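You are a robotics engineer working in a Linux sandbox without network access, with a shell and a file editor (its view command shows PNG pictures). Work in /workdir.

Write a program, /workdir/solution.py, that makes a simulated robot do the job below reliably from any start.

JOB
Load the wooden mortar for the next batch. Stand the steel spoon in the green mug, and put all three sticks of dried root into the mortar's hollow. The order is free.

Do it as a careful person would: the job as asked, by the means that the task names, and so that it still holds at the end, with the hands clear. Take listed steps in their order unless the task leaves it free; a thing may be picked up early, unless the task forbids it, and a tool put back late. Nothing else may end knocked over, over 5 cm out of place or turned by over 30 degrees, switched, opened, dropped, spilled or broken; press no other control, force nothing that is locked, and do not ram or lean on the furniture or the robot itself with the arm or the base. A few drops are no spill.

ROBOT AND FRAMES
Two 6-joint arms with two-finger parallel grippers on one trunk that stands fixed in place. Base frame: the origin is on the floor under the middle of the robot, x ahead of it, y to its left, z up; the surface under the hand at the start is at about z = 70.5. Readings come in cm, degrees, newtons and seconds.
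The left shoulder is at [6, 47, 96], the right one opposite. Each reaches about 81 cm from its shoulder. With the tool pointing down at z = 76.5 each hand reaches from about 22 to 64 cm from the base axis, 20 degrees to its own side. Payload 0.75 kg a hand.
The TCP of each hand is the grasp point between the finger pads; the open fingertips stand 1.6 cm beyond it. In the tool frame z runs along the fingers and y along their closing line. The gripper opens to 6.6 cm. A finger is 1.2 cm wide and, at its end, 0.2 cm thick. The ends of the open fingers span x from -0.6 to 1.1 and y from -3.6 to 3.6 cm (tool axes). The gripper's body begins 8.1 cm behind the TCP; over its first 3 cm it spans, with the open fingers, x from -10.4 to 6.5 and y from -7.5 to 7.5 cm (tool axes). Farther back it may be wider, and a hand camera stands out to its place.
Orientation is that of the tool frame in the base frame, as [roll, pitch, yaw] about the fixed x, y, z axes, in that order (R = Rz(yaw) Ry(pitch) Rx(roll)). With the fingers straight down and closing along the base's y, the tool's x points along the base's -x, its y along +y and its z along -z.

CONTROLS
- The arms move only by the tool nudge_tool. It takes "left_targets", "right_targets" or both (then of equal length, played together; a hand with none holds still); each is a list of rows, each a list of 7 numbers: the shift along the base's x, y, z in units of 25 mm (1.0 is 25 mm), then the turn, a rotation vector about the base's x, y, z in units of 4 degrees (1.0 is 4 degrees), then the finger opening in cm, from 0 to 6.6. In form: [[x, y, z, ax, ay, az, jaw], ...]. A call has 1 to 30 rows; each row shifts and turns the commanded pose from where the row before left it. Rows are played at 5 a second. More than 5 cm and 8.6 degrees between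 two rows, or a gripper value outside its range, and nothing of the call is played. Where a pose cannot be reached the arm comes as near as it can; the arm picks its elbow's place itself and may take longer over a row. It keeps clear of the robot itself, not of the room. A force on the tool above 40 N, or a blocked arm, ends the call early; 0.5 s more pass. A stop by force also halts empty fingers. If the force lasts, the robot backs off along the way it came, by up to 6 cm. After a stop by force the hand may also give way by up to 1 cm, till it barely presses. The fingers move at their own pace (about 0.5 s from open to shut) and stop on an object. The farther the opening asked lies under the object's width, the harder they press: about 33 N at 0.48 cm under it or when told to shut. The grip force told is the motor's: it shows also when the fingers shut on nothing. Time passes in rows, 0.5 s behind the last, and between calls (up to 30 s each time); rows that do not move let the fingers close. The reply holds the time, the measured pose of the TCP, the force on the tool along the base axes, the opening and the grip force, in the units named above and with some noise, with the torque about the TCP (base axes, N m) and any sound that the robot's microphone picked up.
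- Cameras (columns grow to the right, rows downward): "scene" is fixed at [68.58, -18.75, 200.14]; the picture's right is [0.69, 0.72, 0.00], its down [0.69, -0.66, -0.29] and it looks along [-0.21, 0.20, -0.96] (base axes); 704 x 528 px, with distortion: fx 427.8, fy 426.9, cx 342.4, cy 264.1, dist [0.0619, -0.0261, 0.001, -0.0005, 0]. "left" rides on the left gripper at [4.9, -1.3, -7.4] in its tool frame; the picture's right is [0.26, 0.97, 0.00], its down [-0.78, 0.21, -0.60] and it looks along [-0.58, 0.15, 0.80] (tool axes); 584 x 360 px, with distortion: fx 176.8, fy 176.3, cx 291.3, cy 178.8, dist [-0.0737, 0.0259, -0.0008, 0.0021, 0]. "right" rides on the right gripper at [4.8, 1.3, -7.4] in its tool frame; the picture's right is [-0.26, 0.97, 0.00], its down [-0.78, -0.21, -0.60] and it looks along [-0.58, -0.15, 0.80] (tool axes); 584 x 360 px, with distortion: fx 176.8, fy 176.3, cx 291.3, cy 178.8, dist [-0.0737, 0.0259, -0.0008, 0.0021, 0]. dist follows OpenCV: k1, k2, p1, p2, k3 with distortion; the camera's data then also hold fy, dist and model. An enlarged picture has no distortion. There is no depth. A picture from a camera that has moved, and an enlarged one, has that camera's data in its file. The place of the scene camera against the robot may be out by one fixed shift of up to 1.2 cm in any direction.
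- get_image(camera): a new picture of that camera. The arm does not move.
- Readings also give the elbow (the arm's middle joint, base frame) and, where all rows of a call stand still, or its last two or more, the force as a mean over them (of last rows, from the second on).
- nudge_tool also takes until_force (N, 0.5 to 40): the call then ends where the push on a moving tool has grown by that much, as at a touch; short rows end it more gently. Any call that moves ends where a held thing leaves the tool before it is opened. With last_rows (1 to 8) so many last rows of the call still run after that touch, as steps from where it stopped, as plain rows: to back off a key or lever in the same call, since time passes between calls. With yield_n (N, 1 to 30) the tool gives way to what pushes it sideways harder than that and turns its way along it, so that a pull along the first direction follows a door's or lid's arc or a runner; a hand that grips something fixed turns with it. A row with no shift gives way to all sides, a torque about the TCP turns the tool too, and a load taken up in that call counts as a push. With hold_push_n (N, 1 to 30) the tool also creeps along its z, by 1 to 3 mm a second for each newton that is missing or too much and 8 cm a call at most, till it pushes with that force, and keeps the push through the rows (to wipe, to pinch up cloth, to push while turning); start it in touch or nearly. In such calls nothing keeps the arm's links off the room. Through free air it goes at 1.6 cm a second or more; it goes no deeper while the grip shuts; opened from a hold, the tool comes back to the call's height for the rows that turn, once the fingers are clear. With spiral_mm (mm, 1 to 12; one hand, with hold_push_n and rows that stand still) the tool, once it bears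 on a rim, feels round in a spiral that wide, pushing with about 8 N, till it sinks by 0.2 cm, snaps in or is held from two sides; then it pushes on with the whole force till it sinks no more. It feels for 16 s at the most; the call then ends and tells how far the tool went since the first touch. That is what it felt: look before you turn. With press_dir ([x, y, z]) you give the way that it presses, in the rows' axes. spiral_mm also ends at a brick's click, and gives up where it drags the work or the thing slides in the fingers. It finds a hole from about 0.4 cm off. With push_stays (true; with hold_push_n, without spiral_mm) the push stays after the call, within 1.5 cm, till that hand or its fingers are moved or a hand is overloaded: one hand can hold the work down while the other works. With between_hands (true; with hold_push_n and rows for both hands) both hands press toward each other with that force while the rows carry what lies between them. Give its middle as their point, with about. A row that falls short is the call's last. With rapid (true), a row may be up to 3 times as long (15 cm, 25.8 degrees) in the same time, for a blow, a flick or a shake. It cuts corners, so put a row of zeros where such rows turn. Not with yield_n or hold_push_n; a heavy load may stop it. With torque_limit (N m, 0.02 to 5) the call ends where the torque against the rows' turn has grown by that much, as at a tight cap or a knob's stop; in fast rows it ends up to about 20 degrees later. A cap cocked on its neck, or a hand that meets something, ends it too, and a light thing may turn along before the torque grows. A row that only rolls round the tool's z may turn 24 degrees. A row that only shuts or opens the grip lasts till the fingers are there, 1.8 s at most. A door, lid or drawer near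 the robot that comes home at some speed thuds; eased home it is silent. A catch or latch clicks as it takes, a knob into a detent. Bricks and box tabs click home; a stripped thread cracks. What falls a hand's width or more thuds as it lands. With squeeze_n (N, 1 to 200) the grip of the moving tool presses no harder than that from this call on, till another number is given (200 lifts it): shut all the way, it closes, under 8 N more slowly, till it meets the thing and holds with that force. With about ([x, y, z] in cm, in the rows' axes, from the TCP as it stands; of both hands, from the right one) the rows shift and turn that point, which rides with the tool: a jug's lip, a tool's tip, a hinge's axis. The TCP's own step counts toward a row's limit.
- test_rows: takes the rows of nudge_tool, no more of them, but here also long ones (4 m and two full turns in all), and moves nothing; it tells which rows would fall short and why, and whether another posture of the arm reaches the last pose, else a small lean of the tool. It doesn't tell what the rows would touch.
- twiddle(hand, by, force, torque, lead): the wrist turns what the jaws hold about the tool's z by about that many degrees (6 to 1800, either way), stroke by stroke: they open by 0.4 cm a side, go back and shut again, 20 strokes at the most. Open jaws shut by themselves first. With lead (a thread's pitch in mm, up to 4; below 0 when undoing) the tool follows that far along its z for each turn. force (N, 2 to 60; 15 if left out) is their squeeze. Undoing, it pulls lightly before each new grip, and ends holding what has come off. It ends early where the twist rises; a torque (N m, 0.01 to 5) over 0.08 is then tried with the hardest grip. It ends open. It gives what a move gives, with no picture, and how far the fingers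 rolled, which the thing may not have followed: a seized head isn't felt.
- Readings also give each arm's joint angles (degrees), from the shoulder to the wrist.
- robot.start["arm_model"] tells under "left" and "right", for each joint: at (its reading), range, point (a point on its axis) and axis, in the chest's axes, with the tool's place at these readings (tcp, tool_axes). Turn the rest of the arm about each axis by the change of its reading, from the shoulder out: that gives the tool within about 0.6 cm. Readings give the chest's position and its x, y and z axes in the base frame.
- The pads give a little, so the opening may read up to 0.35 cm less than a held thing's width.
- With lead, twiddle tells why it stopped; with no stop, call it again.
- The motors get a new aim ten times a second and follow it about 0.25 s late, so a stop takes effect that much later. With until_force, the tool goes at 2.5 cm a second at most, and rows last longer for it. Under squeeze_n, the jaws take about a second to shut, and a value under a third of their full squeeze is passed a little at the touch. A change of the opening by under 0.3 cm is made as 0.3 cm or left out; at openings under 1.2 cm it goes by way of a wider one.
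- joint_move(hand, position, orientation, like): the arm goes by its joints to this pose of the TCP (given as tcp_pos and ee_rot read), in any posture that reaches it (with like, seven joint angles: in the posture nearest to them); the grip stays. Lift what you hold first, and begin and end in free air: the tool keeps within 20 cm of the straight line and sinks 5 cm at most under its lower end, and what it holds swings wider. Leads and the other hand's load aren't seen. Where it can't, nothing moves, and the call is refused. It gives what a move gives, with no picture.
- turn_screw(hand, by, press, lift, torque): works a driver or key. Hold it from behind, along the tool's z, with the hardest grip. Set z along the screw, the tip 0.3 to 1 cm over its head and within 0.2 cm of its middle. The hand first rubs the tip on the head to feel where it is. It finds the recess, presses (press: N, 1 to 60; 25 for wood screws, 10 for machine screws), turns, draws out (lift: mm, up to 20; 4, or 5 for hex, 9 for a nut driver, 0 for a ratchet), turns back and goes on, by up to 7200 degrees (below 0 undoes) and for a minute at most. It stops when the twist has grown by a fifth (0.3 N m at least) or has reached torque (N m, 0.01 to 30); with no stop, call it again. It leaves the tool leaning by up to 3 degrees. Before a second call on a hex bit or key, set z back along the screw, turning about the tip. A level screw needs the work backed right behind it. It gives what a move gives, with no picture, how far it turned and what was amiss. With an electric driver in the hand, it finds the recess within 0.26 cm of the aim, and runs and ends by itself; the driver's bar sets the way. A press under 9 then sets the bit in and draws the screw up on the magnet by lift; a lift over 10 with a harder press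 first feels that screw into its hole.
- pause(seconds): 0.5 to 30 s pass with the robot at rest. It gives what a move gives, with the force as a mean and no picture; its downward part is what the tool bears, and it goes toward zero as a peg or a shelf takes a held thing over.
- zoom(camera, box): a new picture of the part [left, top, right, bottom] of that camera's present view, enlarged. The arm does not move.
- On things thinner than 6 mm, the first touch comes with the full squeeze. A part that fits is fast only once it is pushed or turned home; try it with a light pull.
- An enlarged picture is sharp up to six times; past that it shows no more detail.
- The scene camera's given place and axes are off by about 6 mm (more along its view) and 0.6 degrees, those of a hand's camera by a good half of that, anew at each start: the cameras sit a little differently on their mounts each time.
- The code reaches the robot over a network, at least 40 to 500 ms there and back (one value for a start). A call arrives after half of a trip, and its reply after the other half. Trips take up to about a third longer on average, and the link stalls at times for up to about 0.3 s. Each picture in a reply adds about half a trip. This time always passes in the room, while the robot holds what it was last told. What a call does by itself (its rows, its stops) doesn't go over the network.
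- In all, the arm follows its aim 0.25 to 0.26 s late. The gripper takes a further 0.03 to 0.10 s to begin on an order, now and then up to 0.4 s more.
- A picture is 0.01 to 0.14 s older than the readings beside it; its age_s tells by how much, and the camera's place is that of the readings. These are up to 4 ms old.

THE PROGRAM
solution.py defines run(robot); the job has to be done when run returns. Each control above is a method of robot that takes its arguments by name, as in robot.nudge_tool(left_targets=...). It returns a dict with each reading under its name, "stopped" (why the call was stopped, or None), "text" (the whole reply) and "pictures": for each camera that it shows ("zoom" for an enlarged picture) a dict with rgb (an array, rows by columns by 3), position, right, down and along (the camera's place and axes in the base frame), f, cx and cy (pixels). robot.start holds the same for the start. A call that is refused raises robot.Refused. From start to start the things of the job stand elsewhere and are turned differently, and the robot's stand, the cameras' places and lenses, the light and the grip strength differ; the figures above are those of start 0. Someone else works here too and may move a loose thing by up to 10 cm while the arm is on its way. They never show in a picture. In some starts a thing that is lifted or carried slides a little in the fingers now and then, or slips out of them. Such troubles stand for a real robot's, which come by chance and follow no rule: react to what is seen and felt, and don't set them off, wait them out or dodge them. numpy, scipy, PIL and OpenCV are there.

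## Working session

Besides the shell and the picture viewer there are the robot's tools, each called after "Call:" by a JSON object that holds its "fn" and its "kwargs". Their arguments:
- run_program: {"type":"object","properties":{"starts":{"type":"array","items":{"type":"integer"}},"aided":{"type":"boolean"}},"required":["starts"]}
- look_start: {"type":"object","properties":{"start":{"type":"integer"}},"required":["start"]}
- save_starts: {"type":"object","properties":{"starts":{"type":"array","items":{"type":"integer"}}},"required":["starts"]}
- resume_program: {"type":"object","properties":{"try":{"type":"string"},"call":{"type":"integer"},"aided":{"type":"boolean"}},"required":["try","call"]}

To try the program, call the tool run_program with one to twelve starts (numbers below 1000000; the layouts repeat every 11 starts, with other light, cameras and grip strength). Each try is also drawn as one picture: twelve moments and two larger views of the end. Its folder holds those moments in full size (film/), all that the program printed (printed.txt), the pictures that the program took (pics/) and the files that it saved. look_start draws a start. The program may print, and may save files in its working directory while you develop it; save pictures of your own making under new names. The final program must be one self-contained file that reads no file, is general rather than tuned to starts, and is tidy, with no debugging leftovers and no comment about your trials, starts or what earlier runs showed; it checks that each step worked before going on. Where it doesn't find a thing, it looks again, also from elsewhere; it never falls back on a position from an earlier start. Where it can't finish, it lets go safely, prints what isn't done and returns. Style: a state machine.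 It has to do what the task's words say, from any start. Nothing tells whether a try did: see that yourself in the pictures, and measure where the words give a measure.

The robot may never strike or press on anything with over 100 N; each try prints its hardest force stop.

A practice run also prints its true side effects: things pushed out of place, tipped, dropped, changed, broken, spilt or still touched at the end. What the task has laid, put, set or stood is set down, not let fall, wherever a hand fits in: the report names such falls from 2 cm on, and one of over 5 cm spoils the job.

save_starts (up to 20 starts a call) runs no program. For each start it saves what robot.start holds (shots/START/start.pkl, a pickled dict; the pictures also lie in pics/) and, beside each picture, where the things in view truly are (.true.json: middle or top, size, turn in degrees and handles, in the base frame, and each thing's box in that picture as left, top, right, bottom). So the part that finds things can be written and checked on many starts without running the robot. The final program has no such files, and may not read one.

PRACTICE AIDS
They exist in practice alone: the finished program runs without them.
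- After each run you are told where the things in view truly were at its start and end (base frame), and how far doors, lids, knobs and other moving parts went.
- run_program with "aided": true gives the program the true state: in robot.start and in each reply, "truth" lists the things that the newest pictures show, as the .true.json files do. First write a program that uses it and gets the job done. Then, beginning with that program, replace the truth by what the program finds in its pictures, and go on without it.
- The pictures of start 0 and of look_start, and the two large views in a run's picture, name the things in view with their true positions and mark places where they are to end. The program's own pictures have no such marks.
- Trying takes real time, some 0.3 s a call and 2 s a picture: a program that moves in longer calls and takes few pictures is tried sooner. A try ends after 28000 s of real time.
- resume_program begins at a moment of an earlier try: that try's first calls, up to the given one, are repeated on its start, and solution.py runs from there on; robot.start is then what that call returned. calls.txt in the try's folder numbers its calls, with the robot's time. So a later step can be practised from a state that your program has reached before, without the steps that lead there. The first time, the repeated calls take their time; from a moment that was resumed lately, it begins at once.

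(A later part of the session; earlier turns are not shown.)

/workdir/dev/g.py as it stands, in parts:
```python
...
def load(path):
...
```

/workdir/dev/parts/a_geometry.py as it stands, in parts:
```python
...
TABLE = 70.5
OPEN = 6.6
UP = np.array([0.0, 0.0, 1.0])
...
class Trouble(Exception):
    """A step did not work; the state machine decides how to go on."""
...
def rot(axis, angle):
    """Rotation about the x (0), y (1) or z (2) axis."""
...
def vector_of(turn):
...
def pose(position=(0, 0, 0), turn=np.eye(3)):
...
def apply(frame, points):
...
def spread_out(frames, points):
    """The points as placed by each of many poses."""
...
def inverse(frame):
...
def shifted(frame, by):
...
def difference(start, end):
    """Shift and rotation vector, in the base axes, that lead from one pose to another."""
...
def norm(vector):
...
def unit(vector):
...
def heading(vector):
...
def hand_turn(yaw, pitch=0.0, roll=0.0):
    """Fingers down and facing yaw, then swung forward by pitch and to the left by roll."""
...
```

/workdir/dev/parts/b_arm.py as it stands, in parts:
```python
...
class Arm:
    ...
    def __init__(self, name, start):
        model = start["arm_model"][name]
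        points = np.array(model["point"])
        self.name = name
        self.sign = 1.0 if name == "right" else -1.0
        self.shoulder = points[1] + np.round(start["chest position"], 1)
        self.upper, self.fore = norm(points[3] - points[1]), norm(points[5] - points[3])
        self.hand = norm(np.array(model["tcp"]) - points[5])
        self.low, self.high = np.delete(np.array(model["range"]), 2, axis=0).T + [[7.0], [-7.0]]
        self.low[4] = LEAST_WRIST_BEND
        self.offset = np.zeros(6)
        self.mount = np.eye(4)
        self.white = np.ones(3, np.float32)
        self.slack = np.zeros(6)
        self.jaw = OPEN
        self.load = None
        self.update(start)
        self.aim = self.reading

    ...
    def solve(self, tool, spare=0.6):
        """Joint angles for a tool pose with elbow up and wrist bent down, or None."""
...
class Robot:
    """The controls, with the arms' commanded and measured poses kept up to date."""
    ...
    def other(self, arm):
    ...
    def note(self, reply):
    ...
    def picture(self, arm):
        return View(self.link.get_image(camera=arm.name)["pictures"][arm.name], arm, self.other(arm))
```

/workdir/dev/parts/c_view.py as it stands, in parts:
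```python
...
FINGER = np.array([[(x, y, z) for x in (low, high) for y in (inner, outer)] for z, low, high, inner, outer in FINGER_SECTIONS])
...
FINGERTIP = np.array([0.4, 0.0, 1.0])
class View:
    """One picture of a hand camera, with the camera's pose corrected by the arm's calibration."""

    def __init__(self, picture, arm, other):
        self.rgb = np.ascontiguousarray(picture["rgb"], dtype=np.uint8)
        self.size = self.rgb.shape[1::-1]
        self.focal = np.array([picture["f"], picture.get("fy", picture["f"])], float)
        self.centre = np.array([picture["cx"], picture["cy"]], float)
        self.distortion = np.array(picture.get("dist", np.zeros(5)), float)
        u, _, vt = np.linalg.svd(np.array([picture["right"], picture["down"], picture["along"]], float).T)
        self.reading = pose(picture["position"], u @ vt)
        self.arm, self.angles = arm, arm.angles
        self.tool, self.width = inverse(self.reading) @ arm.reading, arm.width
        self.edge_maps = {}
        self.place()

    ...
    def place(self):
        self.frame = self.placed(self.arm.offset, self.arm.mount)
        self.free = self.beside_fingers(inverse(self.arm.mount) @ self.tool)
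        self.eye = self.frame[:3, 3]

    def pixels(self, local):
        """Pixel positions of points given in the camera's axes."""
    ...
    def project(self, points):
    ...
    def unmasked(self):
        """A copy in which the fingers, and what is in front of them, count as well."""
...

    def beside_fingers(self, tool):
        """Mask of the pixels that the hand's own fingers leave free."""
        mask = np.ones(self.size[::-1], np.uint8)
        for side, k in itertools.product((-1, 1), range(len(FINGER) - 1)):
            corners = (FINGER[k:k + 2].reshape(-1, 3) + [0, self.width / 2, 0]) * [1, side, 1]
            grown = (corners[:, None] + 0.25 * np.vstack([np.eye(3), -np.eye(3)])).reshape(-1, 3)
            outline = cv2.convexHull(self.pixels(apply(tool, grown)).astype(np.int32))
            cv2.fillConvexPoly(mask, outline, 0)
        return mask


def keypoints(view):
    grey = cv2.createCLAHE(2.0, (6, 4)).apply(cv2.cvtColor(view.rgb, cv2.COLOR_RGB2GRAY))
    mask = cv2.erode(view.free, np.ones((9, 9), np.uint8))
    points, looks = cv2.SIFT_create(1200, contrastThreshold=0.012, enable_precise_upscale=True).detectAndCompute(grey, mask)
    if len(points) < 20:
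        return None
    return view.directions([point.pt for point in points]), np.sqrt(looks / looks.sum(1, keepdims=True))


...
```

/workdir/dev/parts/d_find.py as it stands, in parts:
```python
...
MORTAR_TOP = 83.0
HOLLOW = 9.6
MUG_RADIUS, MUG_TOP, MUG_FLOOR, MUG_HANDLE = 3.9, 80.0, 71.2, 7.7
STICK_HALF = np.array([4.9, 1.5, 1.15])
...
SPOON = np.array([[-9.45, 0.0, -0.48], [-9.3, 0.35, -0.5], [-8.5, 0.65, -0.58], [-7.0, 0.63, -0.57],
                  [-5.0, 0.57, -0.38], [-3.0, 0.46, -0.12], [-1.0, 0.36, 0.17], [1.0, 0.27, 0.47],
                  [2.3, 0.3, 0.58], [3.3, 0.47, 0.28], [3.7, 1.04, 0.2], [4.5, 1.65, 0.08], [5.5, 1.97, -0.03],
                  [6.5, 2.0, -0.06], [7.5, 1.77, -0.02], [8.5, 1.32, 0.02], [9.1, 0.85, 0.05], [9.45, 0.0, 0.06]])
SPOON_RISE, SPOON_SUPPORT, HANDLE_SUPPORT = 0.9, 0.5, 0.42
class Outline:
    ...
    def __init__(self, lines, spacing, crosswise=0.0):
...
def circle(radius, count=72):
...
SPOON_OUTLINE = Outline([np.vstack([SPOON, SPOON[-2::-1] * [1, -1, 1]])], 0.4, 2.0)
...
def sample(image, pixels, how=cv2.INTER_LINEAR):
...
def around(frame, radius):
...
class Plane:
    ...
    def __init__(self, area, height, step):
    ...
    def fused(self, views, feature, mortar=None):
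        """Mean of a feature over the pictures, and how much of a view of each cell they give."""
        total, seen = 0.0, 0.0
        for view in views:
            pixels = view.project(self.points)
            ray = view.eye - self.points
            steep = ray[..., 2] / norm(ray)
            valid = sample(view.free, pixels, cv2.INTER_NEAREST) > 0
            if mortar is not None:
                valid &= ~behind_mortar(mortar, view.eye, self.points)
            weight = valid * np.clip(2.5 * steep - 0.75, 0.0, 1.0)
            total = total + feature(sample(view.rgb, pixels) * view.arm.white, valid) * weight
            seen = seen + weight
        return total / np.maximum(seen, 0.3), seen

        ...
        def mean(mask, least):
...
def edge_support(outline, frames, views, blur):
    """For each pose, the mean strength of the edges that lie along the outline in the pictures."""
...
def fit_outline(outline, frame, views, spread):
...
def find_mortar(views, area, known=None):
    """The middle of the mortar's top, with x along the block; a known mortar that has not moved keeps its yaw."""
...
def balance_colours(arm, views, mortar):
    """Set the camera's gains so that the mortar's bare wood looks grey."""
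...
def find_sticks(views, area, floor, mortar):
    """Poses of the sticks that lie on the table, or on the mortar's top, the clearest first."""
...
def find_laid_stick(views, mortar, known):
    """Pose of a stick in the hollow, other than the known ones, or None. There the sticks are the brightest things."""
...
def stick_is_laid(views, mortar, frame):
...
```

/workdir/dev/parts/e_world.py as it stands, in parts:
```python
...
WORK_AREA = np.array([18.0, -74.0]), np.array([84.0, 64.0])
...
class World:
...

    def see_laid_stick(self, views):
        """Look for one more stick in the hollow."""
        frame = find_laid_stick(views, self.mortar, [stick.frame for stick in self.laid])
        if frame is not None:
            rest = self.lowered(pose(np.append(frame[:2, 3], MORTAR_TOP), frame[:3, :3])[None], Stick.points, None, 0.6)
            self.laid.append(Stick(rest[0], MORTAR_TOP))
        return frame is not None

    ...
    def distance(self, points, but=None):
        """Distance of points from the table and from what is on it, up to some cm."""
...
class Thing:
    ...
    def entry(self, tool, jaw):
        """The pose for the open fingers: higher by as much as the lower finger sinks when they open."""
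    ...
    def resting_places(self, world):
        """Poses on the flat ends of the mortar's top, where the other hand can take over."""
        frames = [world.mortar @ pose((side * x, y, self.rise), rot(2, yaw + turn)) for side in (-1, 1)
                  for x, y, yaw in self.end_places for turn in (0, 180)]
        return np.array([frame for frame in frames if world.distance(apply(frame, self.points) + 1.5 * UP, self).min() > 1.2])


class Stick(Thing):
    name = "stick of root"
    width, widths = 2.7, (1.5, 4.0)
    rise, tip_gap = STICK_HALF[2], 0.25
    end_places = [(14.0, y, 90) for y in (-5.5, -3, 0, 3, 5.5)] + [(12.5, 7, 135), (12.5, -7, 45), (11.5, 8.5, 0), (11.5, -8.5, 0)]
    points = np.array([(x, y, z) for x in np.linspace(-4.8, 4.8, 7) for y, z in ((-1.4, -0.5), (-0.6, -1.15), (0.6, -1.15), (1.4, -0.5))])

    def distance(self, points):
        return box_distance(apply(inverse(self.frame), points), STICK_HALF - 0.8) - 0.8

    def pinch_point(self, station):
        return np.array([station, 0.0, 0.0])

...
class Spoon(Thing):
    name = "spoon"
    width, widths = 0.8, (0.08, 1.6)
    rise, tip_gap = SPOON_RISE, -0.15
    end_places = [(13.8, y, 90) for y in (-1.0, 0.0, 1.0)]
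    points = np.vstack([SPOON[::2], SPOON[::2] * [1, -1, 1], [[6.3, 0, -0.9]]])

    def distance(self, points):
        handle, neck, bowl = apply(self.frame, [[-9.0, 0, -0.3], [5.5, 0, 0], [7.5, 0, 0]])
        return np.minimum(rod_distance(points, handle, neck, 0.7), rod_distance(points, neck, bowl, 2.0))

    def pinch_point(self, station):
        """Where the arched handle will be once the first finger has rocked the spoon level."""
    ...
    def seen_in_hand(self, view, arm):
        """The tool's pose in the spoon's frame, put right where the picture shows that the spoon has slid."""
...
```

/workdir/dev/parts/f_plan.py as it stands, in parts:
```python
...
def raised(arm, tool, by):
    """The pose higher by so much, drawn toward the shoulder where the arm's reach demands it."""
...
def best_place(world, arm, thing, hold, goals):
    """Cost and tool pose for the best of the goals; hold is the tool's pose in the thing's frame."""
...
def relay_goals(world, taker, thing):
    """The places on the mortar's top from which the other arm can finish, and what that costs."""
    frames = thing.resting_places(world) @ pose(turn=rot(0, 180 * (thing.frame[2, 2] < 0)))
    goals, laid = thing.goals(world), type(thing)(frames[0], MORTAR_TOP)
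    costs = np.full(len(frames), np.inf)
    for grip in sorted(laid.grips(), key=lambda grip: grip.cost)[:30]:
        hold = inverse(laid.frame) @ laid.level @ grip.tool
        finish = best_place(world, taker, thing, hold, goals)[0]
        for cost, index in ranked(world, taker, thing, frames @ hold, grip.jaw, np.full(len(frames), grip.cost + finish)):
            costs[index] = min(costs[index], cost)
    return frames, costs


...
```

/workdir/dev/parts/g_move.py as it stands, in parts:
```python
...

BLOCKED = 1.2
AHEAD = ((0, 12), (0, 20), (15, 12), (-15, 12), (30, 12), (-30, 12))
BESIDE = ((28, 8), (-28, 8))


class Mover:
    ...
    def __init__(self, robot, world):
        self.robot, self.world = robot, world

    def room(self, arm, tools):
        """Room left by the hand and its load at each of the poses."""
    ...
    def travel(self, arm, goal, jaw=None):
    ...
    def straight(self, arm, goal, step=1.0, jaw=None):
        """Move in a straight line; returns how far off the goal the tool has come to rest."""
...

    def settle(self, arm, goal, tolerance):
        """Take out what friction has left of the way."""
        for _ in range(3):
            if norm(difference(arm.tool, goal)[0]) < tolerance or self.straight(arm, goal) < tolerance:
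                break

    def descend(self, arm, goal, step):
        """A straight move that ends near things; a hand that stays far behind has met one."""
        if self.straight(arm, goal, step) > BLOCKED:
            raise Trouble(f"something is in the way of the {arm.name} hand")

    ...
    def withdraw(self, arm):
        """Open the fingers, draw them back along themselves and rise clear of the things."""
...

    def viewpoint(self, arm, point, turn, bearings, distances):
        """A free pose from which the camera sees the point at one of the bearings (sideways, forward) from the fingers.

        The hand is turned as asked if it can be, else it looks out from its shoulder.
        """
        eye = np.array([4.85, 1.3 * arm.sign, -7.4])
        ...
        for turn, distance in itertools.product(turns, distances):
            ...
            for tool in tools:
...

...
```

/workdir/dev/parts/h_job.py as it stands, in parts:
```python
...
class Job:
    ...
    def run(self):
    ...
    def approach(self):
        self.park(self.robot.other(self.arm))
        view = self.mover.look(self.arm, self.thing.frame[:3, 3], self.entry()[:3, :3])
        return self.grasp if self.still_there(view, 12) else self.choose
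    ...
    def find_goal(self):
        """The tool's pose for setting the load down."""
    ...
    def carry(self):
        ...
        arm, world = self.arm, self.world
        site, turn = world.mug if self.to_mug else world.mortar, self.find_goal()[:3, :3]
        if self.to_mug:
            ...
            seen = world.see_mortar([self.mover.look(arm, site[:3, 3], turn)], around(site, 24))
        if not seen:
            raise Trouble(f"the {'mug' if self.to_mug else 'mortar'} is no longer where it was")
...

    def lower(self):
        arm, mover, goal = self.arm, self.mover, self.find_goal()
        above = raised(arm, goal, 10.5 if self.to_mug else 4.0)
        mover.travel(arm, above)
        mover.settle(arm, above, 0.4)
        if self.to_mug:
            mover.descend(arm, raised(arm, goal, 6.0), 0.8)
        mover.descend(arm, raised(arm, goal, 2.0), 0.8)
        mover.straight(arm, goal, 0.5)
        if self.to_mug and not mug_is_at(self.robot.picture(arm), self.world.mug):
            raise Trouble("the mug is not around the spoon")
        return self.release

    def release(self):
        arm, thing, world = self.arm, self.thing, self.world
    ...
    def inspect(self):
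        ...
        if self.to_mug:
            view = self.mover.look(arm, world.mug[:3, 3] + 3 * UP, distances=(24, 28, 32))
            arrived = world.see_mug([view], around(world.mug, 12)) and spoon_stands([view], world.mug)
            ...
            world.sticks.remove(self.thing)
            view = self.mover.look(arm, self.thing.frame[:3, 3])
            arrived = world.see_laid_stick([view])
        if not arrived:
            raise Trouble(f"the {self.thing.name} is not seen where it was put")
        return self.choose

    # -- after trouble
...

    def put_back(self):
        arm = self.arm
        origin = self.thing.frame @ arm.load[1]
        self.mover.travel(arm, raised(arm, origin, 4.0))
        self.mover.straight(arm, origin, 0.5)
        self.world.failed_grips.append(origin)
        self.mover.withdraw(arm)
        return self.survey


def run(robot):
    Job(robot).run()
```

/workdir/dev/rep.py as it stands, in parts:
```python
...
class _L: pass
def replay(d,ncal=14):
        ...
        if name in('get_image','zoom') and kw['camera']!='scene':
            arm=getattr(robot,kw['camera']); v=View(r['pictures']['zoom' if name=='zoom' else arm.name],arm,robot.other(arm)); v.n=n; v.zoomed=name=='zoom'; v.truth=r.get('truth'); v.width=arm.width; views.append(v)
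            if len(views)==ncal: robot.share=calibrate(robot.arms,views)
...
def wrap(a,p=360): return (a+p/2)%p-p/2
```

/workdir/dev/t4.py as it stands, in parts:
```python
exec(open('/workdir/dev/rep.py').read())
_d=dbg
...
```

View /workdir/v/a.png

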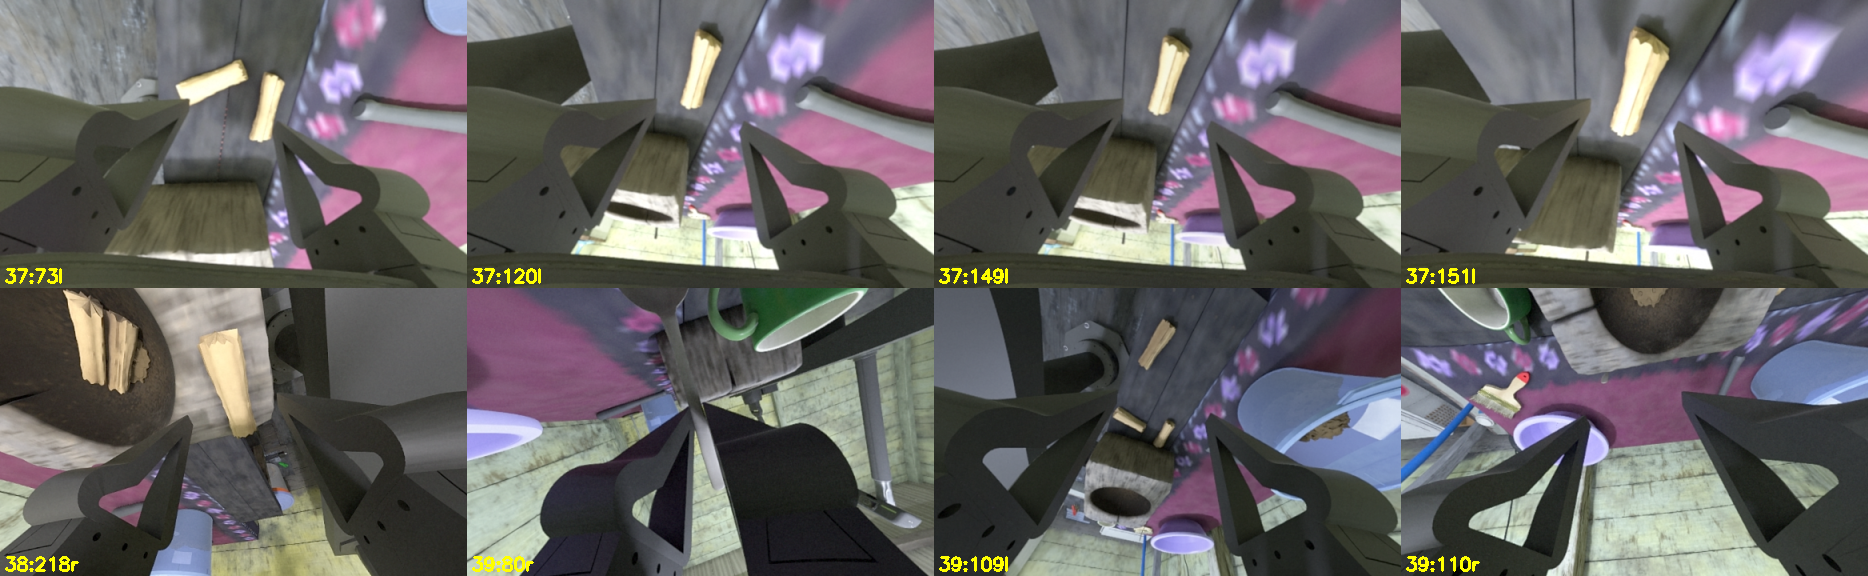

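```bash
cd /workdir && python3 - <<'E'
p='dev/parts/c_view.py'; s=open(p).read()
s=s.replace("self.tool, self.width = inverse(self.reading) @ arm.reading, arm.width","self.tool, self.width, self.load = inverse(self.reading) @ arm.reading, arm.width, arm.load")
s=s.replace("self.free = self.beside_fingers(inverse(self.arm.mount) @ self.tool)","self.free = self.beside_hand(self.width, self.load)")
a=s.index("    def beside_fingers"); b=s.index("def keypoints")
s=s[:a]+'''    def beside_hand(self, width, load):
        """Mask of the pixels that the fingers and their load leave free."""
        parts = [(FINGER[k:k + 2].reshape(-1, 3) + [0, width / 2, 0]) * [1, side, 1]
                 for side in (-1, 1) for k in range(len(FINGER) - 1)]
        if load:
            parts.append(apply(inverse(load[1]), np.vstack([load[0].points * [1.1, 1.2, side] for side in (-1, 1)])))
        mask = np.ones(self.size[::-1], np.uint8)
        for corners in parts:
            grown = (corners[:, None] + 0.25 * np.vstack([np.eye(3), -np.eye(3)])).reshape(-1, 3)
            cv2.fillConvexPoly(mask, cv2.convexHull(self.pixels_of_hand(grown).astype(np.int32)), 0)
        return mask

    def pixels_of_hand(self, points):
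        """Pixel positions of points given in the tool's axes."""
        return self.pixels(apply(inverse(self.arm.mount) @ self.tool, points))

    def colours(self):
        """The picture with its colour cast taken out. Glare that is yellow all the same gets back its lost warmth."""
        rgb = self.rgb * self.arm.white
        yellow = (self.rgb[..., :2].min(-1) > 240) & (rgb[..., 2] < 0.97 * rgb[..., 1])
        rgb[yellow] = rgb[yellow][:, 1:2] * np.array([1.2, 1.05, 0.8], np.float32)
        return rgb


'''+s[b:]
s=s.replace("def __init__(self, picture, arm, other):","def __init__(self, picture, arm):")
open(p,'w').write(s)
p='dev/parts/b_arm.py'; s=open(p).read()
s=s.replace('''        return View(self.link.get_image(camera=arm.name)["pictures"][arm.name], arm, self.other(arm))''','''        arm.view = View(self.link.get_image(camera=arm.name)["pictures"][arm.name], arm)
        return arm.view''')
s=s.replace("        self.load = None\n","        self.load = self.view = None\n")
open(p,'w').write(s)
p='dev/rep.py'; s=open(p).read()
s=s.replace(",arm,robot.other(arm)); v.n=n",",arm); arm.view=v; v.n=n")
open(p,'w').write(s)
p='dev/parts/d_find.py'; s=open(p).read()
s=s.replace("feature(sample(view.rgb, pixels) * view.arm.white, valid)","feature(sample(view.colours(), pixels), valid)")
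open(p,'w').write(s)

p='dev/parts/g_move.py'; s=open(p).read()
a=s.index("    def viewpoint(")
s=s[:a]+'''    def viewpoint(self, arm, points, near):
        """A free pose, not far from the pose near, from which the camera sees the points well and in a new way."""
        middle, eye = points.mean(axis=0), inverse(arm.view.tool)[:3, 3]
        turns = [near[:3, :3]] + [hand_turn(heading(middle - arm.shoulder) + yaw, pitch)
                                  for yaw in range(-120, 121, 30) for pitch in (-15, 0, 15, 30, 45)]
        sights = [distance * rot(0, sideways) @ rot(1, -forward) @ UP for distance in (17, 20, 24, 28, 33)
                  for sideways in range(-40, 41, 10) for forward in (0, 8, 16)]
        tools = np.array([pose(middle - turn @ (eye + sight), turn) for turn in turns for sight in sights])
        local = (points - tools[:, None, :3, 3]) @ tools[:, :3, :3]
        free = arm.view.beside_hand(arm.width if arm.load else OPEN, arm.load)
        free = cv2.erode(free, np.ones((21, 21), np.uint8), borderValue=0)
        costs = (4.0 * (1 - sample(free, arm.view.pixels_of_hand(local), cv2.INTER_NEAREST).mean(axis=1))
                 + 3.0 * (1 - unit(spread_out(tools, eye[None])[:, 0] - middle)[:, 2])
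                 + 0.07 * norm(tools[:, :3, 3] - near[:3, 3]) + 0.006 * norm(vector_of(tools[:, :3, :3] @ near[:3, :3].T)))
        for lookout in self.lookouts:
            costs += np.exp(-norm(tools[:, :3, 3] - lookout[:3, 3]) / 4)
        for index in np.argsort(costs):
            if arm.solve(tools[index], spare=1.5) is not None and self.room(arm, tools[index][None])[0] > 1.5:
                dbg('viewpoint', costs[index], tools[index][:3, 3], tools[index][:3, 2])
                return tools[index]
        return None

    def look(self, arm, middle, radius, near):
        """Take a picture of what lies within the radius."""
        lookout = self.viewpoint(arm, middle + circle(radius, 25)[1:], near)
        self.travel(arm, lookout, None if arm.load else OPEN)
        self.lookouts.append(lookout)
        return self.robot.picture(arm)
'''
s=s.replace('''BLOCKED = 1.2
AHEAD = ((0, 12), (0, 20), (15, 12), (-15, 12), (30, 12), (-30, 12))
BESIDE = ((28, 8), (-28, 8))
''','''BLOCKED = 1.2  # a hand that stays so far behind its way has met something
BEARING = 12.0  # an upward force, in N, that friction does not explain
''')
s=s.replace("        self.robot, self.world = robot, world\n","        self.robot, self.world = robot, world\n        self.lookouts = []\n")
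a=s.index("    def settle("); b=s.index("    def descend(")
s=s[:a]+'''    def settle(self, arm, goal, tolerance):
        """Take out what friction has left of the way, but do not press on what the hand touches."""
        for _ in range(2):
            if norm(difference(arm.tool, goal)[0]) > tolerance and arm.force[2] < BEARING:
                self.straight(arm, goal)

'''+s[b:]
s=s.replace('''        """A straight move that ends near things; a hand that stays far behind has met one."""\n''','')
open(p,'w').write(s)

p='dev/parts/h_job.py'; s=open(p).read()
s=s.replace("view = self.mover.look(self.arm, self.thing.frame[:3, 3], self.entry()[:3, :3])","view = self.mover.look(self.arm, self.thing.frame[:3, 3], self.thing.reach, shifted(self.entry(), 10 * UP))")
a=s.index("        site, turn = world.mug if self.to_mug"); b=s.index("        if not seen:")
s=s[:a]+'''        site, near = world.mug if self.to_mug else world.mortar, self.find_goal()
        near[2, 3] = MORTAR_TOP + 7
        view = self.mover.look(arm, site[:3, 3], MUG_RADIUS + 1 if self.to_mug else HOLLOW, near)
        seen = (world.see_mug if self.to_mug else world.see_mortar)([view], around(site, 22))
'''+s[b:]
a=s.index("    def lower(self):"); b=s.index("        mover.descend(arm, raised(arm, goal, 2.0), 0.8)")
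s=s[:a]+'''    def lower(self):
        arm, mover, goal = self.arm, self.mover, self.find_goal()
        height = 11.0 if self.to_mug else 4.0
        mover.travel(arm, raised(arm, goal, height))
        if self.to_mug:
            slid = self.thing.seen_in_hand(self.robot.picture(arm), arm)
            if slid is not None:
                arm.load = self.thing, slid
                goal = self.find_goal()
                mover.travel(arm, raised(arm, goal, height))
        mover.settle(arm, raised(arm, goal, height), 0.4)
        if self.to_mug:
            mover.descend(arm, raised(arm, goal, 6.0), 0.8)
'''+s[b:]
s=s.replace("view = self.mover.look(arm, world.mug[:3, 3] + 3 * UP, distances=(24, 28, 32))","view = self.mover.look(arm, world.mug[:3, 3] + 3 * UP, 7.0, shifted(arm.tool, 5 * UP))")
s=s.replace('''            view = self.mover.look(arm, self.thing.frame[:3, 3])
            arrived = world.see_laid_stick([view])
''','''            view = self.mover.look(arm, self.thing.frame[:3, 3], self.thing.reach, arm.tool)
            arrived = world.see_laid_stick([view], self.thing)
''')
s=s.replace('''            raise Trouble(f"the {self.thing.name} is not seen where it was put")
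''','''            raise Trouble(f"the {self.thing.name} is not seen where it was put")
        self.mover.lookouts.clear()
''')
a=s.index("    def put_back(self):"); b=s.index("def run(robot)")
s=s[:a]+'''    def put_back(self):
        """Set the load down on the mortar's top, or else where it came from."""
        arm, thing = self.arm, self.thing
        frames = thing.resting_places(self.world)
        tool = best_place(self.world, arm, thing, arm.load[1], (frames, np.zeros(len(frames))))[1]
        tool = thing.frame @ arm.load[1] if tool is None else tool
        self.mover.travel(arm, raised(arm, tool, 4.0))
        self.mover.straight(arm, tool, 0.5)
        self.mover.withdraw(arm)
        return self.survey


'''+s[b:]
open(p,'w').write(s)

p='dev/parts/e_world.py'; s=open(p).read()
s=s.replace('''    def see_laid_stick(self, views):
        """Look for one more stick in the hollow."""
        frame = find_laid_stick(views, self.mortar, [stick.frame for stick in self.laid])
''','''    def see_laid_stick(self, views, released=None):
        """Look for one more stick in the hollow. One just released there may cover another so that no new one shows."""
        frame = find_laid_stick(views, self.mortar, [stick.frame for stick in self.laid])
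        if frame is None and released and stick_is_laid(views, self.mortar, released.frame):
            frame = released.level
''')
s=s.replace('''        frames = [world.mortar @ pose((side * x, y, self.rise), rot(2, yaw + turn)) for side in (-1, 1)
                  for x, y, yaw in self.end_places for turn in (0, 180)]
        return np.array([frame for frame in frames if world.distance(apply(frame, self.points) + 1.5 * UP, self).min() > 1.2])
''','''        face = rot(0, 180 * (self.frame[2, 2] < 0))
        frames = np.array([world.mortar @ pose((side * x, y, self.rise), rot(2, yaw + turn) @ face)
                           for side in (-1, 1) for x, y, yaw in self.end_places for turn in (0, 180)])
        return frames[world.distance(spread_out(frames, self.points) + 1.5 * UP, self).min(axis=1) > 1.2]
''')
s=s.replace("    rise, tip_gap = STICK_HALF[2], 0.25\n","    reach, rise, tip_gap = 6.0, STICK_HALF[2], 0.25\n").replace("    rise, tip_gap = SPOON_RISE, -0.15\n","    reach, rise, tip_gap = 9.0, SPOON_RISE, -0.15\n")
open(p,'w').write(s)
p='dev/parts/f_plan.py'; s=open(p).read()
s=s.replace("frames = thing.resting_places(world) @ pose(turn=rot(0, 180 * (thing.frame[2, 2] < 0)))","frames = thing.resting_places(world)")
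open(p,'w').write(s)
E
cat > dev/t5.py <<'E'
exec(open('/workdir/dev/rep.py').read())
_d=dbg; dbg=lambda *a:None
R,V,C=replay('runs/009_start37'); m=find_mortar(V[:14],WORK_AREA)
for a in R.arms: balance_colours(a,V[:14],m)
print(R.left.white)
dbg=_d
for n in (73,120,151,211):
    v=[v for v in V if v.n==n][0]; find_sticks([v],around(pose((46,24,0)),20),TABLE,m)
print(v.rgb[tuple(v.project(np.array([47,24,72.8]))[::-1].astype(int))])
find_sticks(V[:14],WORK_AREA,TABLE,m); find_sticks(V[:14],around(m,28),MORTAR_TOP,m)
E
python3 -u dev/t5.py
```

```text
[0.78 0.8  0.84]
stick 70.5 0.9013789892196655 [46.6 24.4] 92.0
stick 70.5 0.835112452507019 [38.4 26.6] 32.0
stick 70.5 0.006622545886784792 [39.6  9.4] 4.0
stick 70.5 0.894197940826416 [46.8 24.4] 92.0
stick 70.5 0.0015145449433475733 [43.2 10.4] 4.0
stick 70.5 0.72681725025177 [46.8 24.4] 92.0
stick 70.5 0.004655222874134779 [43.  11.2] 4.0
stick 70.5 0.8905921578407288 [46.8 24.4] 92.0
stick 70.5 0.0019801249727606773 [43.2 10.2] 4.0
[244 224 167]
stick 70.5 0.8885875940322876 [46.6 24.4] 92.0
stick 70.5 0.885735809803009 [42.6 42.6] 104.0
stick 70.5 0.8093822002410889 [38.4 26.6] 32.0
stick 83.0 0.23207879066467285 [ 38.45 -17.77] 172.0
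```

```bash
cd /workdir && cat > dev/t6.py <<'E'
exec(open('/workdir/dev/rep.py').read())
dbg=lambda *a:None
import re
def fit(v,N,tool,zs):
    pinch=pose(apply(inverse(N),FINGERTIP))
    O=copy.copy(SPOON_OUTLINE); O.points=O.points-pinch[:3,3]
    base=tool@N@pinch; w=v.unmasked()
    fr=[base@pose((x,0,0),rot(1,p)) for x in np.arange(-1.5,1.6,0.5) for p in range(-24,25,3)]
    rough=np.array([edge_support(O,f[None],[w],2.0)[0] for f in fr])
    s,F=max((fit_outline(O,fr[i],[w],(0.3,0.1,zs,8,2,1.5)) for i in np.argsort(-rough)[:4]),key=lambda f:f[0])
    return s,F@inverse(pinch)
tilt=lambda F:math.degrees(math.acos(F[2,2]))
for d in ('008_start34','008_start35','008_start36','008_start38','008_start39','009_start35','009_start39'):
    R,V,C=replay('runs/'+d)
    held=[v for v in V[14:] if 0.1<v.width<1.5]
    v0=V[15]; t=[t for v in V[:16] for t in v.truth or [] if 'spoon' in t['name']][-1]
    k=[n for n,(name,kw,r) in enumerate(C) if n>21 and r.get('right_grip_width',9)<1.5][0]; R.note(C[k][2])
    S=pose(t['centre'],rot(2,t['yaw'])); tool0=R.right.tool; S=shifted(S,tool0[:3,1]*(tool0[:3,1]@(tool0-S)[:3,3])+0.1*UP); N=inverse(tool0)@S
    for v in held[:5]:
        tr=[t for t in v.truth if 'spoon' in t['name']]
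        if not tr or tr[0]['tilt']<50 or v.n>60: continue
        tool=v.frame@inverse(v.arm.mount)@v.tool; out=f"{d} {v.n} nominal {tilt(tool@N)-tr[0]['tilt']:5.1f}"
        for zs in (0,0.15,0.4):
            s,F=fit(v,N,tool,zs); out+=f" | {s:.2f} {tilt(F)-tr[0]['tilt']:5.1f} {norm(apply(F,SPOON[-1])-apply(tool@N,SPOON[-1])):.1f}"
        print(out)
E
python3 -u dev/t6.py
```

```text
008_start34 33 nominal  -0.2 | 0.67  -2.6 1.0 | 0.67  -3.1 1.0 | 0.67  -3.2 1.0
008_start34 36 nominal   0.1 | 0.72  -0.4 0.8 | 0.72  -3.1 0.9 | 0.72  -3.4 0.9
008_start34 40 nominal  -0.5 | 0.74   0.6 1.1 | 0.74   1.2 1.2 | 0.73   1.5 1.2
008_start35 33 nominal   0.6 | 0.66   0.9 0.4 | 0.67   1.1 0.4 | 0.67   1.5 0.5
008_start35 36 nominal   0.5 | 0.65  -0.9 0.5 | 0.64  -7.1 1.3 | 0.66   0.3 0.4
008_start35 40 nominal   0.5 | 0.60   0.1 0.3 | 0.59  -0.7 0.5 | 0.61  -0.3 0.6
008_start36 34 nominal  -0.4 | 0.59  -0.3 0.6 | 0.59  -2.5 0.5 | 0.59  -0.9 0.5
008_start36 36 nominal  -0.5 | 0.53  -3.2 0.5 | 0.53   0.7 0.7 | 0.52  -2.2 0.5
008_start36 40 nominal  -1.2 | 0.56  -0.3 0.7 | 0.57  -0.7 0.6 | 0.56  -1.7 0.5
008_start38 33 nominal   1.1 | 0.61  -1.7 0.4 | 0.61   1.0 0.1 | 0.61  -0.7 0.1
008_start38 36 nominal   0.7 | 0.67   2.1 0.4 | 0.67   2.0 0.3 | 0.67   2.1 0.4
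008_start38 40 nominal   0.6 | 0.69   1.1 0.2 | 0.69   1.0 0.1 | 0.69   0.8 0.1
008_start39 33 nominal   0.6 | 0.56  12.5 2.2 | 0.56  16.3 3.0 | 0.56  15.5 2.9
008_start39 35 nominal   0.6 | 0.63  -8.6 2.5 | 0.62  -8.5 2.4 | 0.64  -8.0 2.3
008_start39 39 nominal   0.0 | 0.56  10.8 2.1 | 0.58  11.5 2.1 | 0.59   9.9 1.9
009_start35 32 nominal   0.6 | 0.63  -6.3 1.4 | 0.63  -6.5 1.3 | 0.64  -7.2 1.3
009_start35 34 nominal   1.4 | 0.72   2.7 0.8 | 0.69  -3.6 1.1 | 0.74  -1.5 0.9
009_start35 38 nominal   0.9 | 0.64 -10.1 2.2 | 0.72   0.7 0.6 | 0.70  -2.1 1.0
009_start35 42 nominal   0.7 | 0.63  -1.5 0.9 | 0.66  -6.5 1.4 | 0.65  -9.3 1.8
009_start39 32 nominal   0.1 | 0.54  16.3 2.8 | 0.56  15.3 3.2 | 0.58  12.3 2.8
009_start39 36 nominal  -0.5 | 0.62   5.4 1.4 | 0.62   5.3 1.3 | 0.62   5.2 1.3
009_start39 40 nominal  -0.2 | 0.51  12.0 2.4 | 0.56   7.7 1.8 | 0.58  10.8 2.8
```

```bash
cd /workdir && cat > dev/t6.py <<'E'
exec(open('/workdir/dev/rep.py').read())
dbg=lambda *a:None
ims=[]
for d in ('008_start34','008_start35','008_start36','008_start37','008_start38','008_start39'):
    R,V,C=replay('runs/'+d)
    held=[v for v in V[14:] if 0.1<v.width<1.5]
    t=[t for v in V[:16] for t in v.truth or [] if 'spoon' in t['name']][-1]
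    k=[n for n,(name,kw,r) in enumerate(C) if n>21 and r.get('right_grip_width',9)<1.5][0]; R.note(C[k][2])
    S=pose(t['centre'],rot(2,t['yaw'])); tool0=R.right.tool; S=shifted(S,tool0[:3,1]*(tool0[:3,1]@(tool0-S)[:3,3])+0.1*UP); N=inverse(tool0)@S
    T=lambda v:v.frame@inverse(v.arm.mount)@v.tool
    v=held[0]; w=v.unmasked()
    s0,F=max((fit_outline(SPOON_OUTLINE,T(v)@N@pose((x,0,0),rot(0,r)),[w],(0.3,0.15,0.15,6,0,1.5)) for r in (-15,0,15) for x in (-0.5,0,0.5)),key=lambda f:f[0])
    F0=inverse(T(v))@F; print(d,round(s0,2),*difference(np.eye(4),inverse(N)@F0))
    pinch=pose(apply(inverse(F0),FINGERTIP))
    grid=[(x,p) for x in np.arange(-2,2.01,0.2) for p in range(-30,31,2)]
    for v in held[1:]:
        w=v.unmasked()
        sc=np.array([edge_support(SPOON_OUTLINE,(T(v)@F0@pinch@pose((x,0,0),rot(1,p))@inverse(pinch))[None],[w],1.0)[0] for x,p in grid])
        g=np.array(grid); far=(np.abs(g[:,1])>=8); i=sc.argmax(); j=np.where(far,sc,-1).argmax()
        print('   ',v.n,'same %.2f'%edge_support(SPOON_OUTLINE,(T(v)@F0)[None],[w],1.0)[0],'best %.2f'%sc[i],g[i],'far %.2f'%sc[j],g[j])
    for v in held[0],held[-2]:
        im=cv2.resize((255*(v.rgb/255.)**0.6).astype(np.uint8)[:280,210:340],None,fx=2,fy=2,interpolation=cv2.INTER_CUBIC)
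        for p in (v.project(apply(T(v)@F0,SPOON_OUTLINE.points))-[210,0])*2+.5: cv2.circle(im,(int(round(p[0])),int(round(p[1]))),1,(0,255,0),-1)
        ims.append(im)
cv2.imwrite('v/a.png',np.hstack([ims[i] for i in (0,1,4,5,6,10,11)])[...,::-1])
E
python3 -u dev/t6.py
```

```text
008_start34 0.85 [ 0.87 -0.08  0.02] [19.71 -0.09  0.71]
    33 same 0.54 best 0.59 [0.4 8. ] far 0.59 [0.4 8. ]
    36 same 0.50 best 0.61 [ 0.4 10. ] far 0.61 [ 0.4 10. ]
    40 same 0.49 best 0.62 [0.4 8. ] far 0.62 [0.4 8. ]
008_start35 0.71 [-0.32 -0.05  0.23] [12.6  -0.07  0.56]
    33 same 0.45 best 0.55 [ 0.4 10. ] far 0.55 [ 0.4 10. ]
    36 same 0.41 best 0.51 [ 0.6 16. ] far 0.51 [ 0.6 16. ]
    40 same 0.41 best 0.43 [ 0.8 18. ] far 0.43 [ 0.8 18. ]
008_start36 0.74 [0.53 0.11 0.1 ] [13.25  0.02 -0.18]
    34 same 0.19 best 0.21 [-0. -2.] far 0.20 [ 1.2 16. ]
    36 same 0.16 best 0.19 [-0.4 -6. ] far 0.18 [ -0.6 -10. ]
    40 same 0.15 best 0.18 [ 1.8 24. ] far 0.18 [ 1.8 24. ]Traceback (most recent call last):
  File "/workdir/dev/t6.py", line 8, in <module>
    k=[n for n,(name,kw,r) in enumerate(C) if n>21 and r.get('right_grip_width',9)<1.5][0]; R.note(C[k][2])
      ~~~~~~~~~~~~~~~~~~~~~~~~~~~~~~~~~~~~~~~~~~~~~~~~~~~~~~~~~~~~~~~~~~~~~~~~~~~~~~~~~^^^
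IndexError: list index out of range
```

View /workdir/v/a.png

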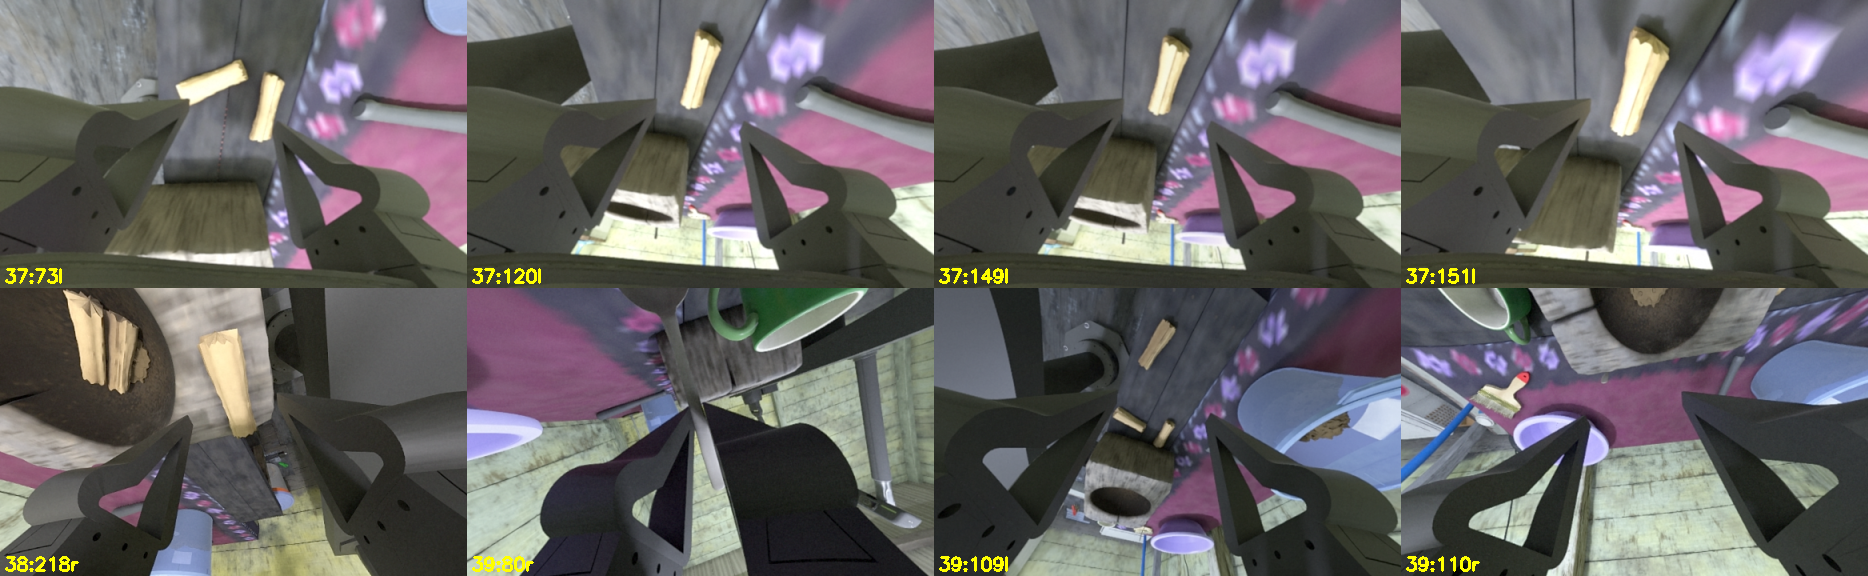

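```bash
cd /workdir && rm v/a.png; sed -i "s/'008_start37',//; s/(0,1,4,5,6,10,11)/(0,1,2,3,4,5,8,9)/; s/210:340/215:330/; s/\[210,0\]/[215,0]/" dev/t6.py && python3 -u dev/t6.py | tail -8
```

```text
008_start38 0.69 [-0.11  0.26  0.15] [ 6.68  0.   -0.6 ]
    33 same 0.20 best 0.22 [ -1.4 -30. ] far 0.22 [ -1.4 -30. ]
    36 same 0.21 best 0.30 [ 0.6 14. ] far 0.30 [ 0.6 14. ]
    40 same 0.20 best 0.32 [ 1.2 20. ] far 0.32 [ 1.2 20. ]
008_start39 0.74 [0.66 0.16 0.16] [ 9.33  0.08 -0.62]
    33 same 0.59 best 0.60 [-0. -2.] far 0.55 [ -0. -10.]
    35 same 0.59 best 0.59 [-0.  0.] far 0.57 [-0. -8.]
    39 same 0.44 best 0.48 [  0.6 -14. ] far 0.48 [  0.6 -14. ]
```

View /workdir/v/a.png

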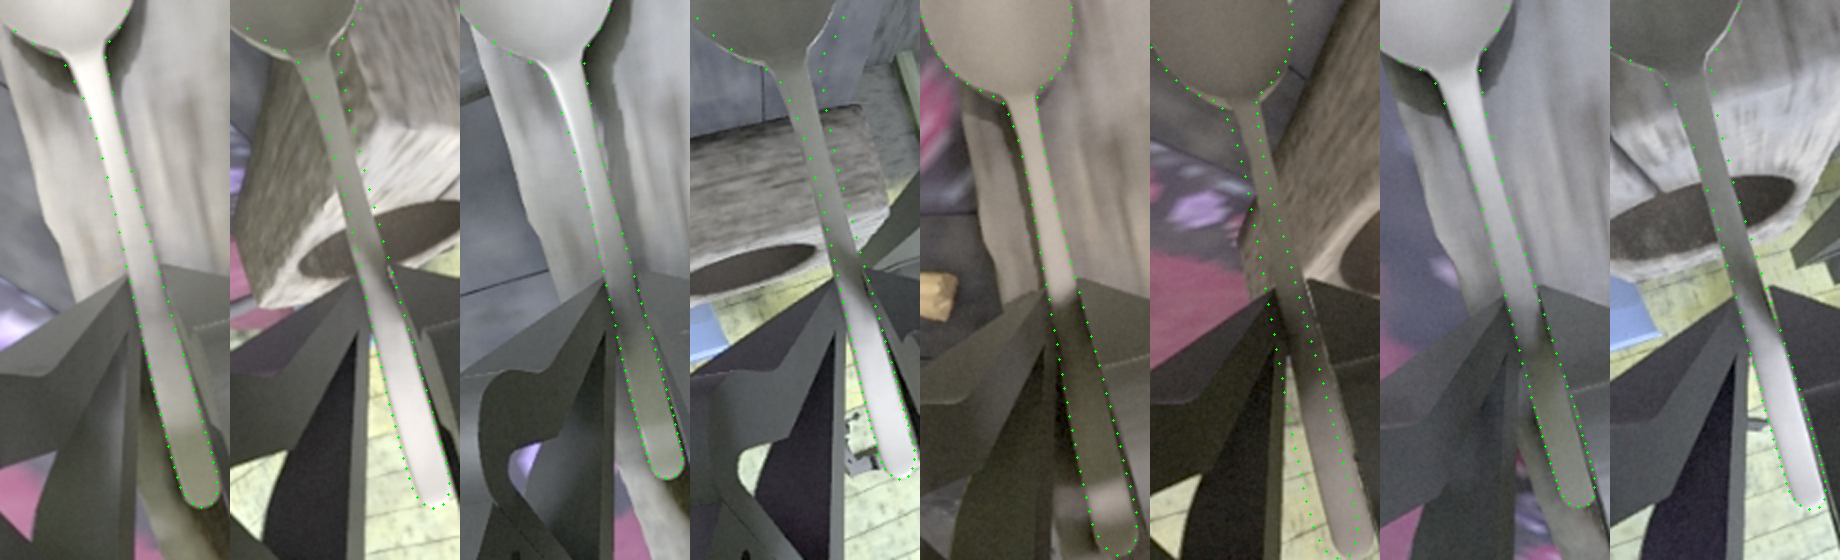

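```bash
cd /workdir && cat > dev/slide.py <<'E'
exec(open('/workdir/dev/rep.py').read())
# true drift of held things in tool axes (readings only), per carry
for d in sys.argv[1:]:
    C=pickle.load(open(d+'/log.pkl','rb')); l=_L(); l.start=C[0][2]; R=Robot(l); cur={}; out=[]
    for n,(name,kw,r) in enumerate(C[1:],1):
        if 'left_tcp_pos' in r: R.note(r)
        else: continue
        for a in R.arms:
            if r[a.name+'_finger_force']>8 and a.width>0.08:
                c=[t for t in r.get('truth') or [] if ('spoon' if a.width<1.5 else 'root') in t['name'] and norm(np.array(t['centre'])-a.reading[:3,3])<6]
                if c:
                    t=min(c,key=lambda t:norm(np.array(t['centre'])-a.reading[:3,3]))
                    p=apply(inverse(a.reading),t['centre']); ax=np.zeros(3)
                    if 'spoon' in t['name']: ax=unit(np.array(t['handles'][0])-t['centre'])@a.reading[:3,:3]
                    cur.setdefault(a.name,[]).append([n,*p,a.width,heading(ax[[0,2]]) if ax.any() else t['tilt']])
            elif a.name in cur:
                x=np.array(cur.pop(a.name)); out.append(f"{'S' if x[0,4]<1.5 else 'r'}{int(x[0,0])}:dx{x[-1,1]-x[0,1]:+.1f} dz{x[-1,3]-x[0,3]:+.1f} w{x[-1,4]-x[0,4]:+.2f} a{wrap(x[-1,5]-x[0,5]):+.0f}")
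    print(d[5:],' | '.join(out))
E
python3 dev/slide.py runs/009_start3?; python3 - <<'E'
exec(open('/workdir/dev/rep.py').read())
R,V,C=replay('runs/008_start36',0)
for a in R.arms:
    T=[v.tool for v in V if v.arm is a]; M=np.median(T,axis=0)
    print([ (v.n,round(float(norm((v.tool-M)[:3,3])),2)) for v in V if v.arm is a])
E
```

```text
009_start35 S29:dx+0.0 dz+0.2 w-0.60 a-2 | r95:dx-0.4 dz+0.2 w-0.04 a+3 | r113:dx-0.1 dz-0.0 w+0.00 a+1 | r132:dx+0.1 dz+0.2 w-0.04 a+5
009_start36 S30:dx+0.4 dz+0.3 w+0.00 a-1 | r52:dx+0.0 dz-0.0 w-0.01 a+0 | r100:dx-0.9 dz+0.5 w+0.00 a+1 | r122:dx-0.2 dz-0.4 w-0.01 a+1 | r140:dx-0.2 dz-0.4 w-0.01 a+1
009_start37 S29:dx-0.4 dz-0.0 w+0.00 a+1 | r60:dx+0.6 dz-0.2 w+0.00 a+3 | r107:dx+1.0 dz-0.3 w+0.00 a+0 | r274:dx+0.2 dz-0.1 w+0.00 a+0
009_start38 S29:dx-0.3 dz+0.4 w-0.04 a+10 | r50:dx-0.0 dz-0.0 w+0.00 a+1 | r86:dx+0.1 dz-0.0 w-0.03 a+4 | r109:dx+0.0 dz+0.0 w+0.00 a+0 | r145:dx-0.1 dz-0.1 w-0.03 a+4 | r164:dx-0.1 dz+0.0 w+0.00 a-1 | r183:dx-0.1 dz-0.1 w+0.00 a+0 | r203:dx-0.1 dz-0.1 w+0.00 a+0 | r257:dx-0.1 dz-0.1 w+0.00 a+2
009_start39 S29:dx+0.0 dz+0.0 w+0.00 a+0 | S77:dx-0.1 dz-0.9 w-0.63 a-15 | r140:dx-0.2 dz-0.0 w+0.00 a+0 | r157:dx-0.1 dz+0.1 w+0.00 a+2 | r178:dx-0.2 dz+0.3 w-0.01 a+1 | r195:dx-0.1 dz+0.1 w+0.00 a+1 | r215:dx-0.4 dz-0.0 w+0.00 a+0 | r232:dx-0.2 dz+0.1 w+0.00 a+0
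[(2, 0.02), (5, 0.09), (8, 0.01), (11, 0.04), (14, 0.18), (17, 0.05), (20, 0.02), (47, 0.03), (49, 0.04), (53, 0.03), (56, 0.04)]
[(3, 0.16), (6, 0.16), (9, 0.1), (12, 0.07), (15, 0.08), (18, 0.09), (21, 0.06), (25, 0.22), (27, 0.28), (31, 0.25), (34, 0.05), (36, 0.04), (40, 0.07), (44, 0.08)]
```

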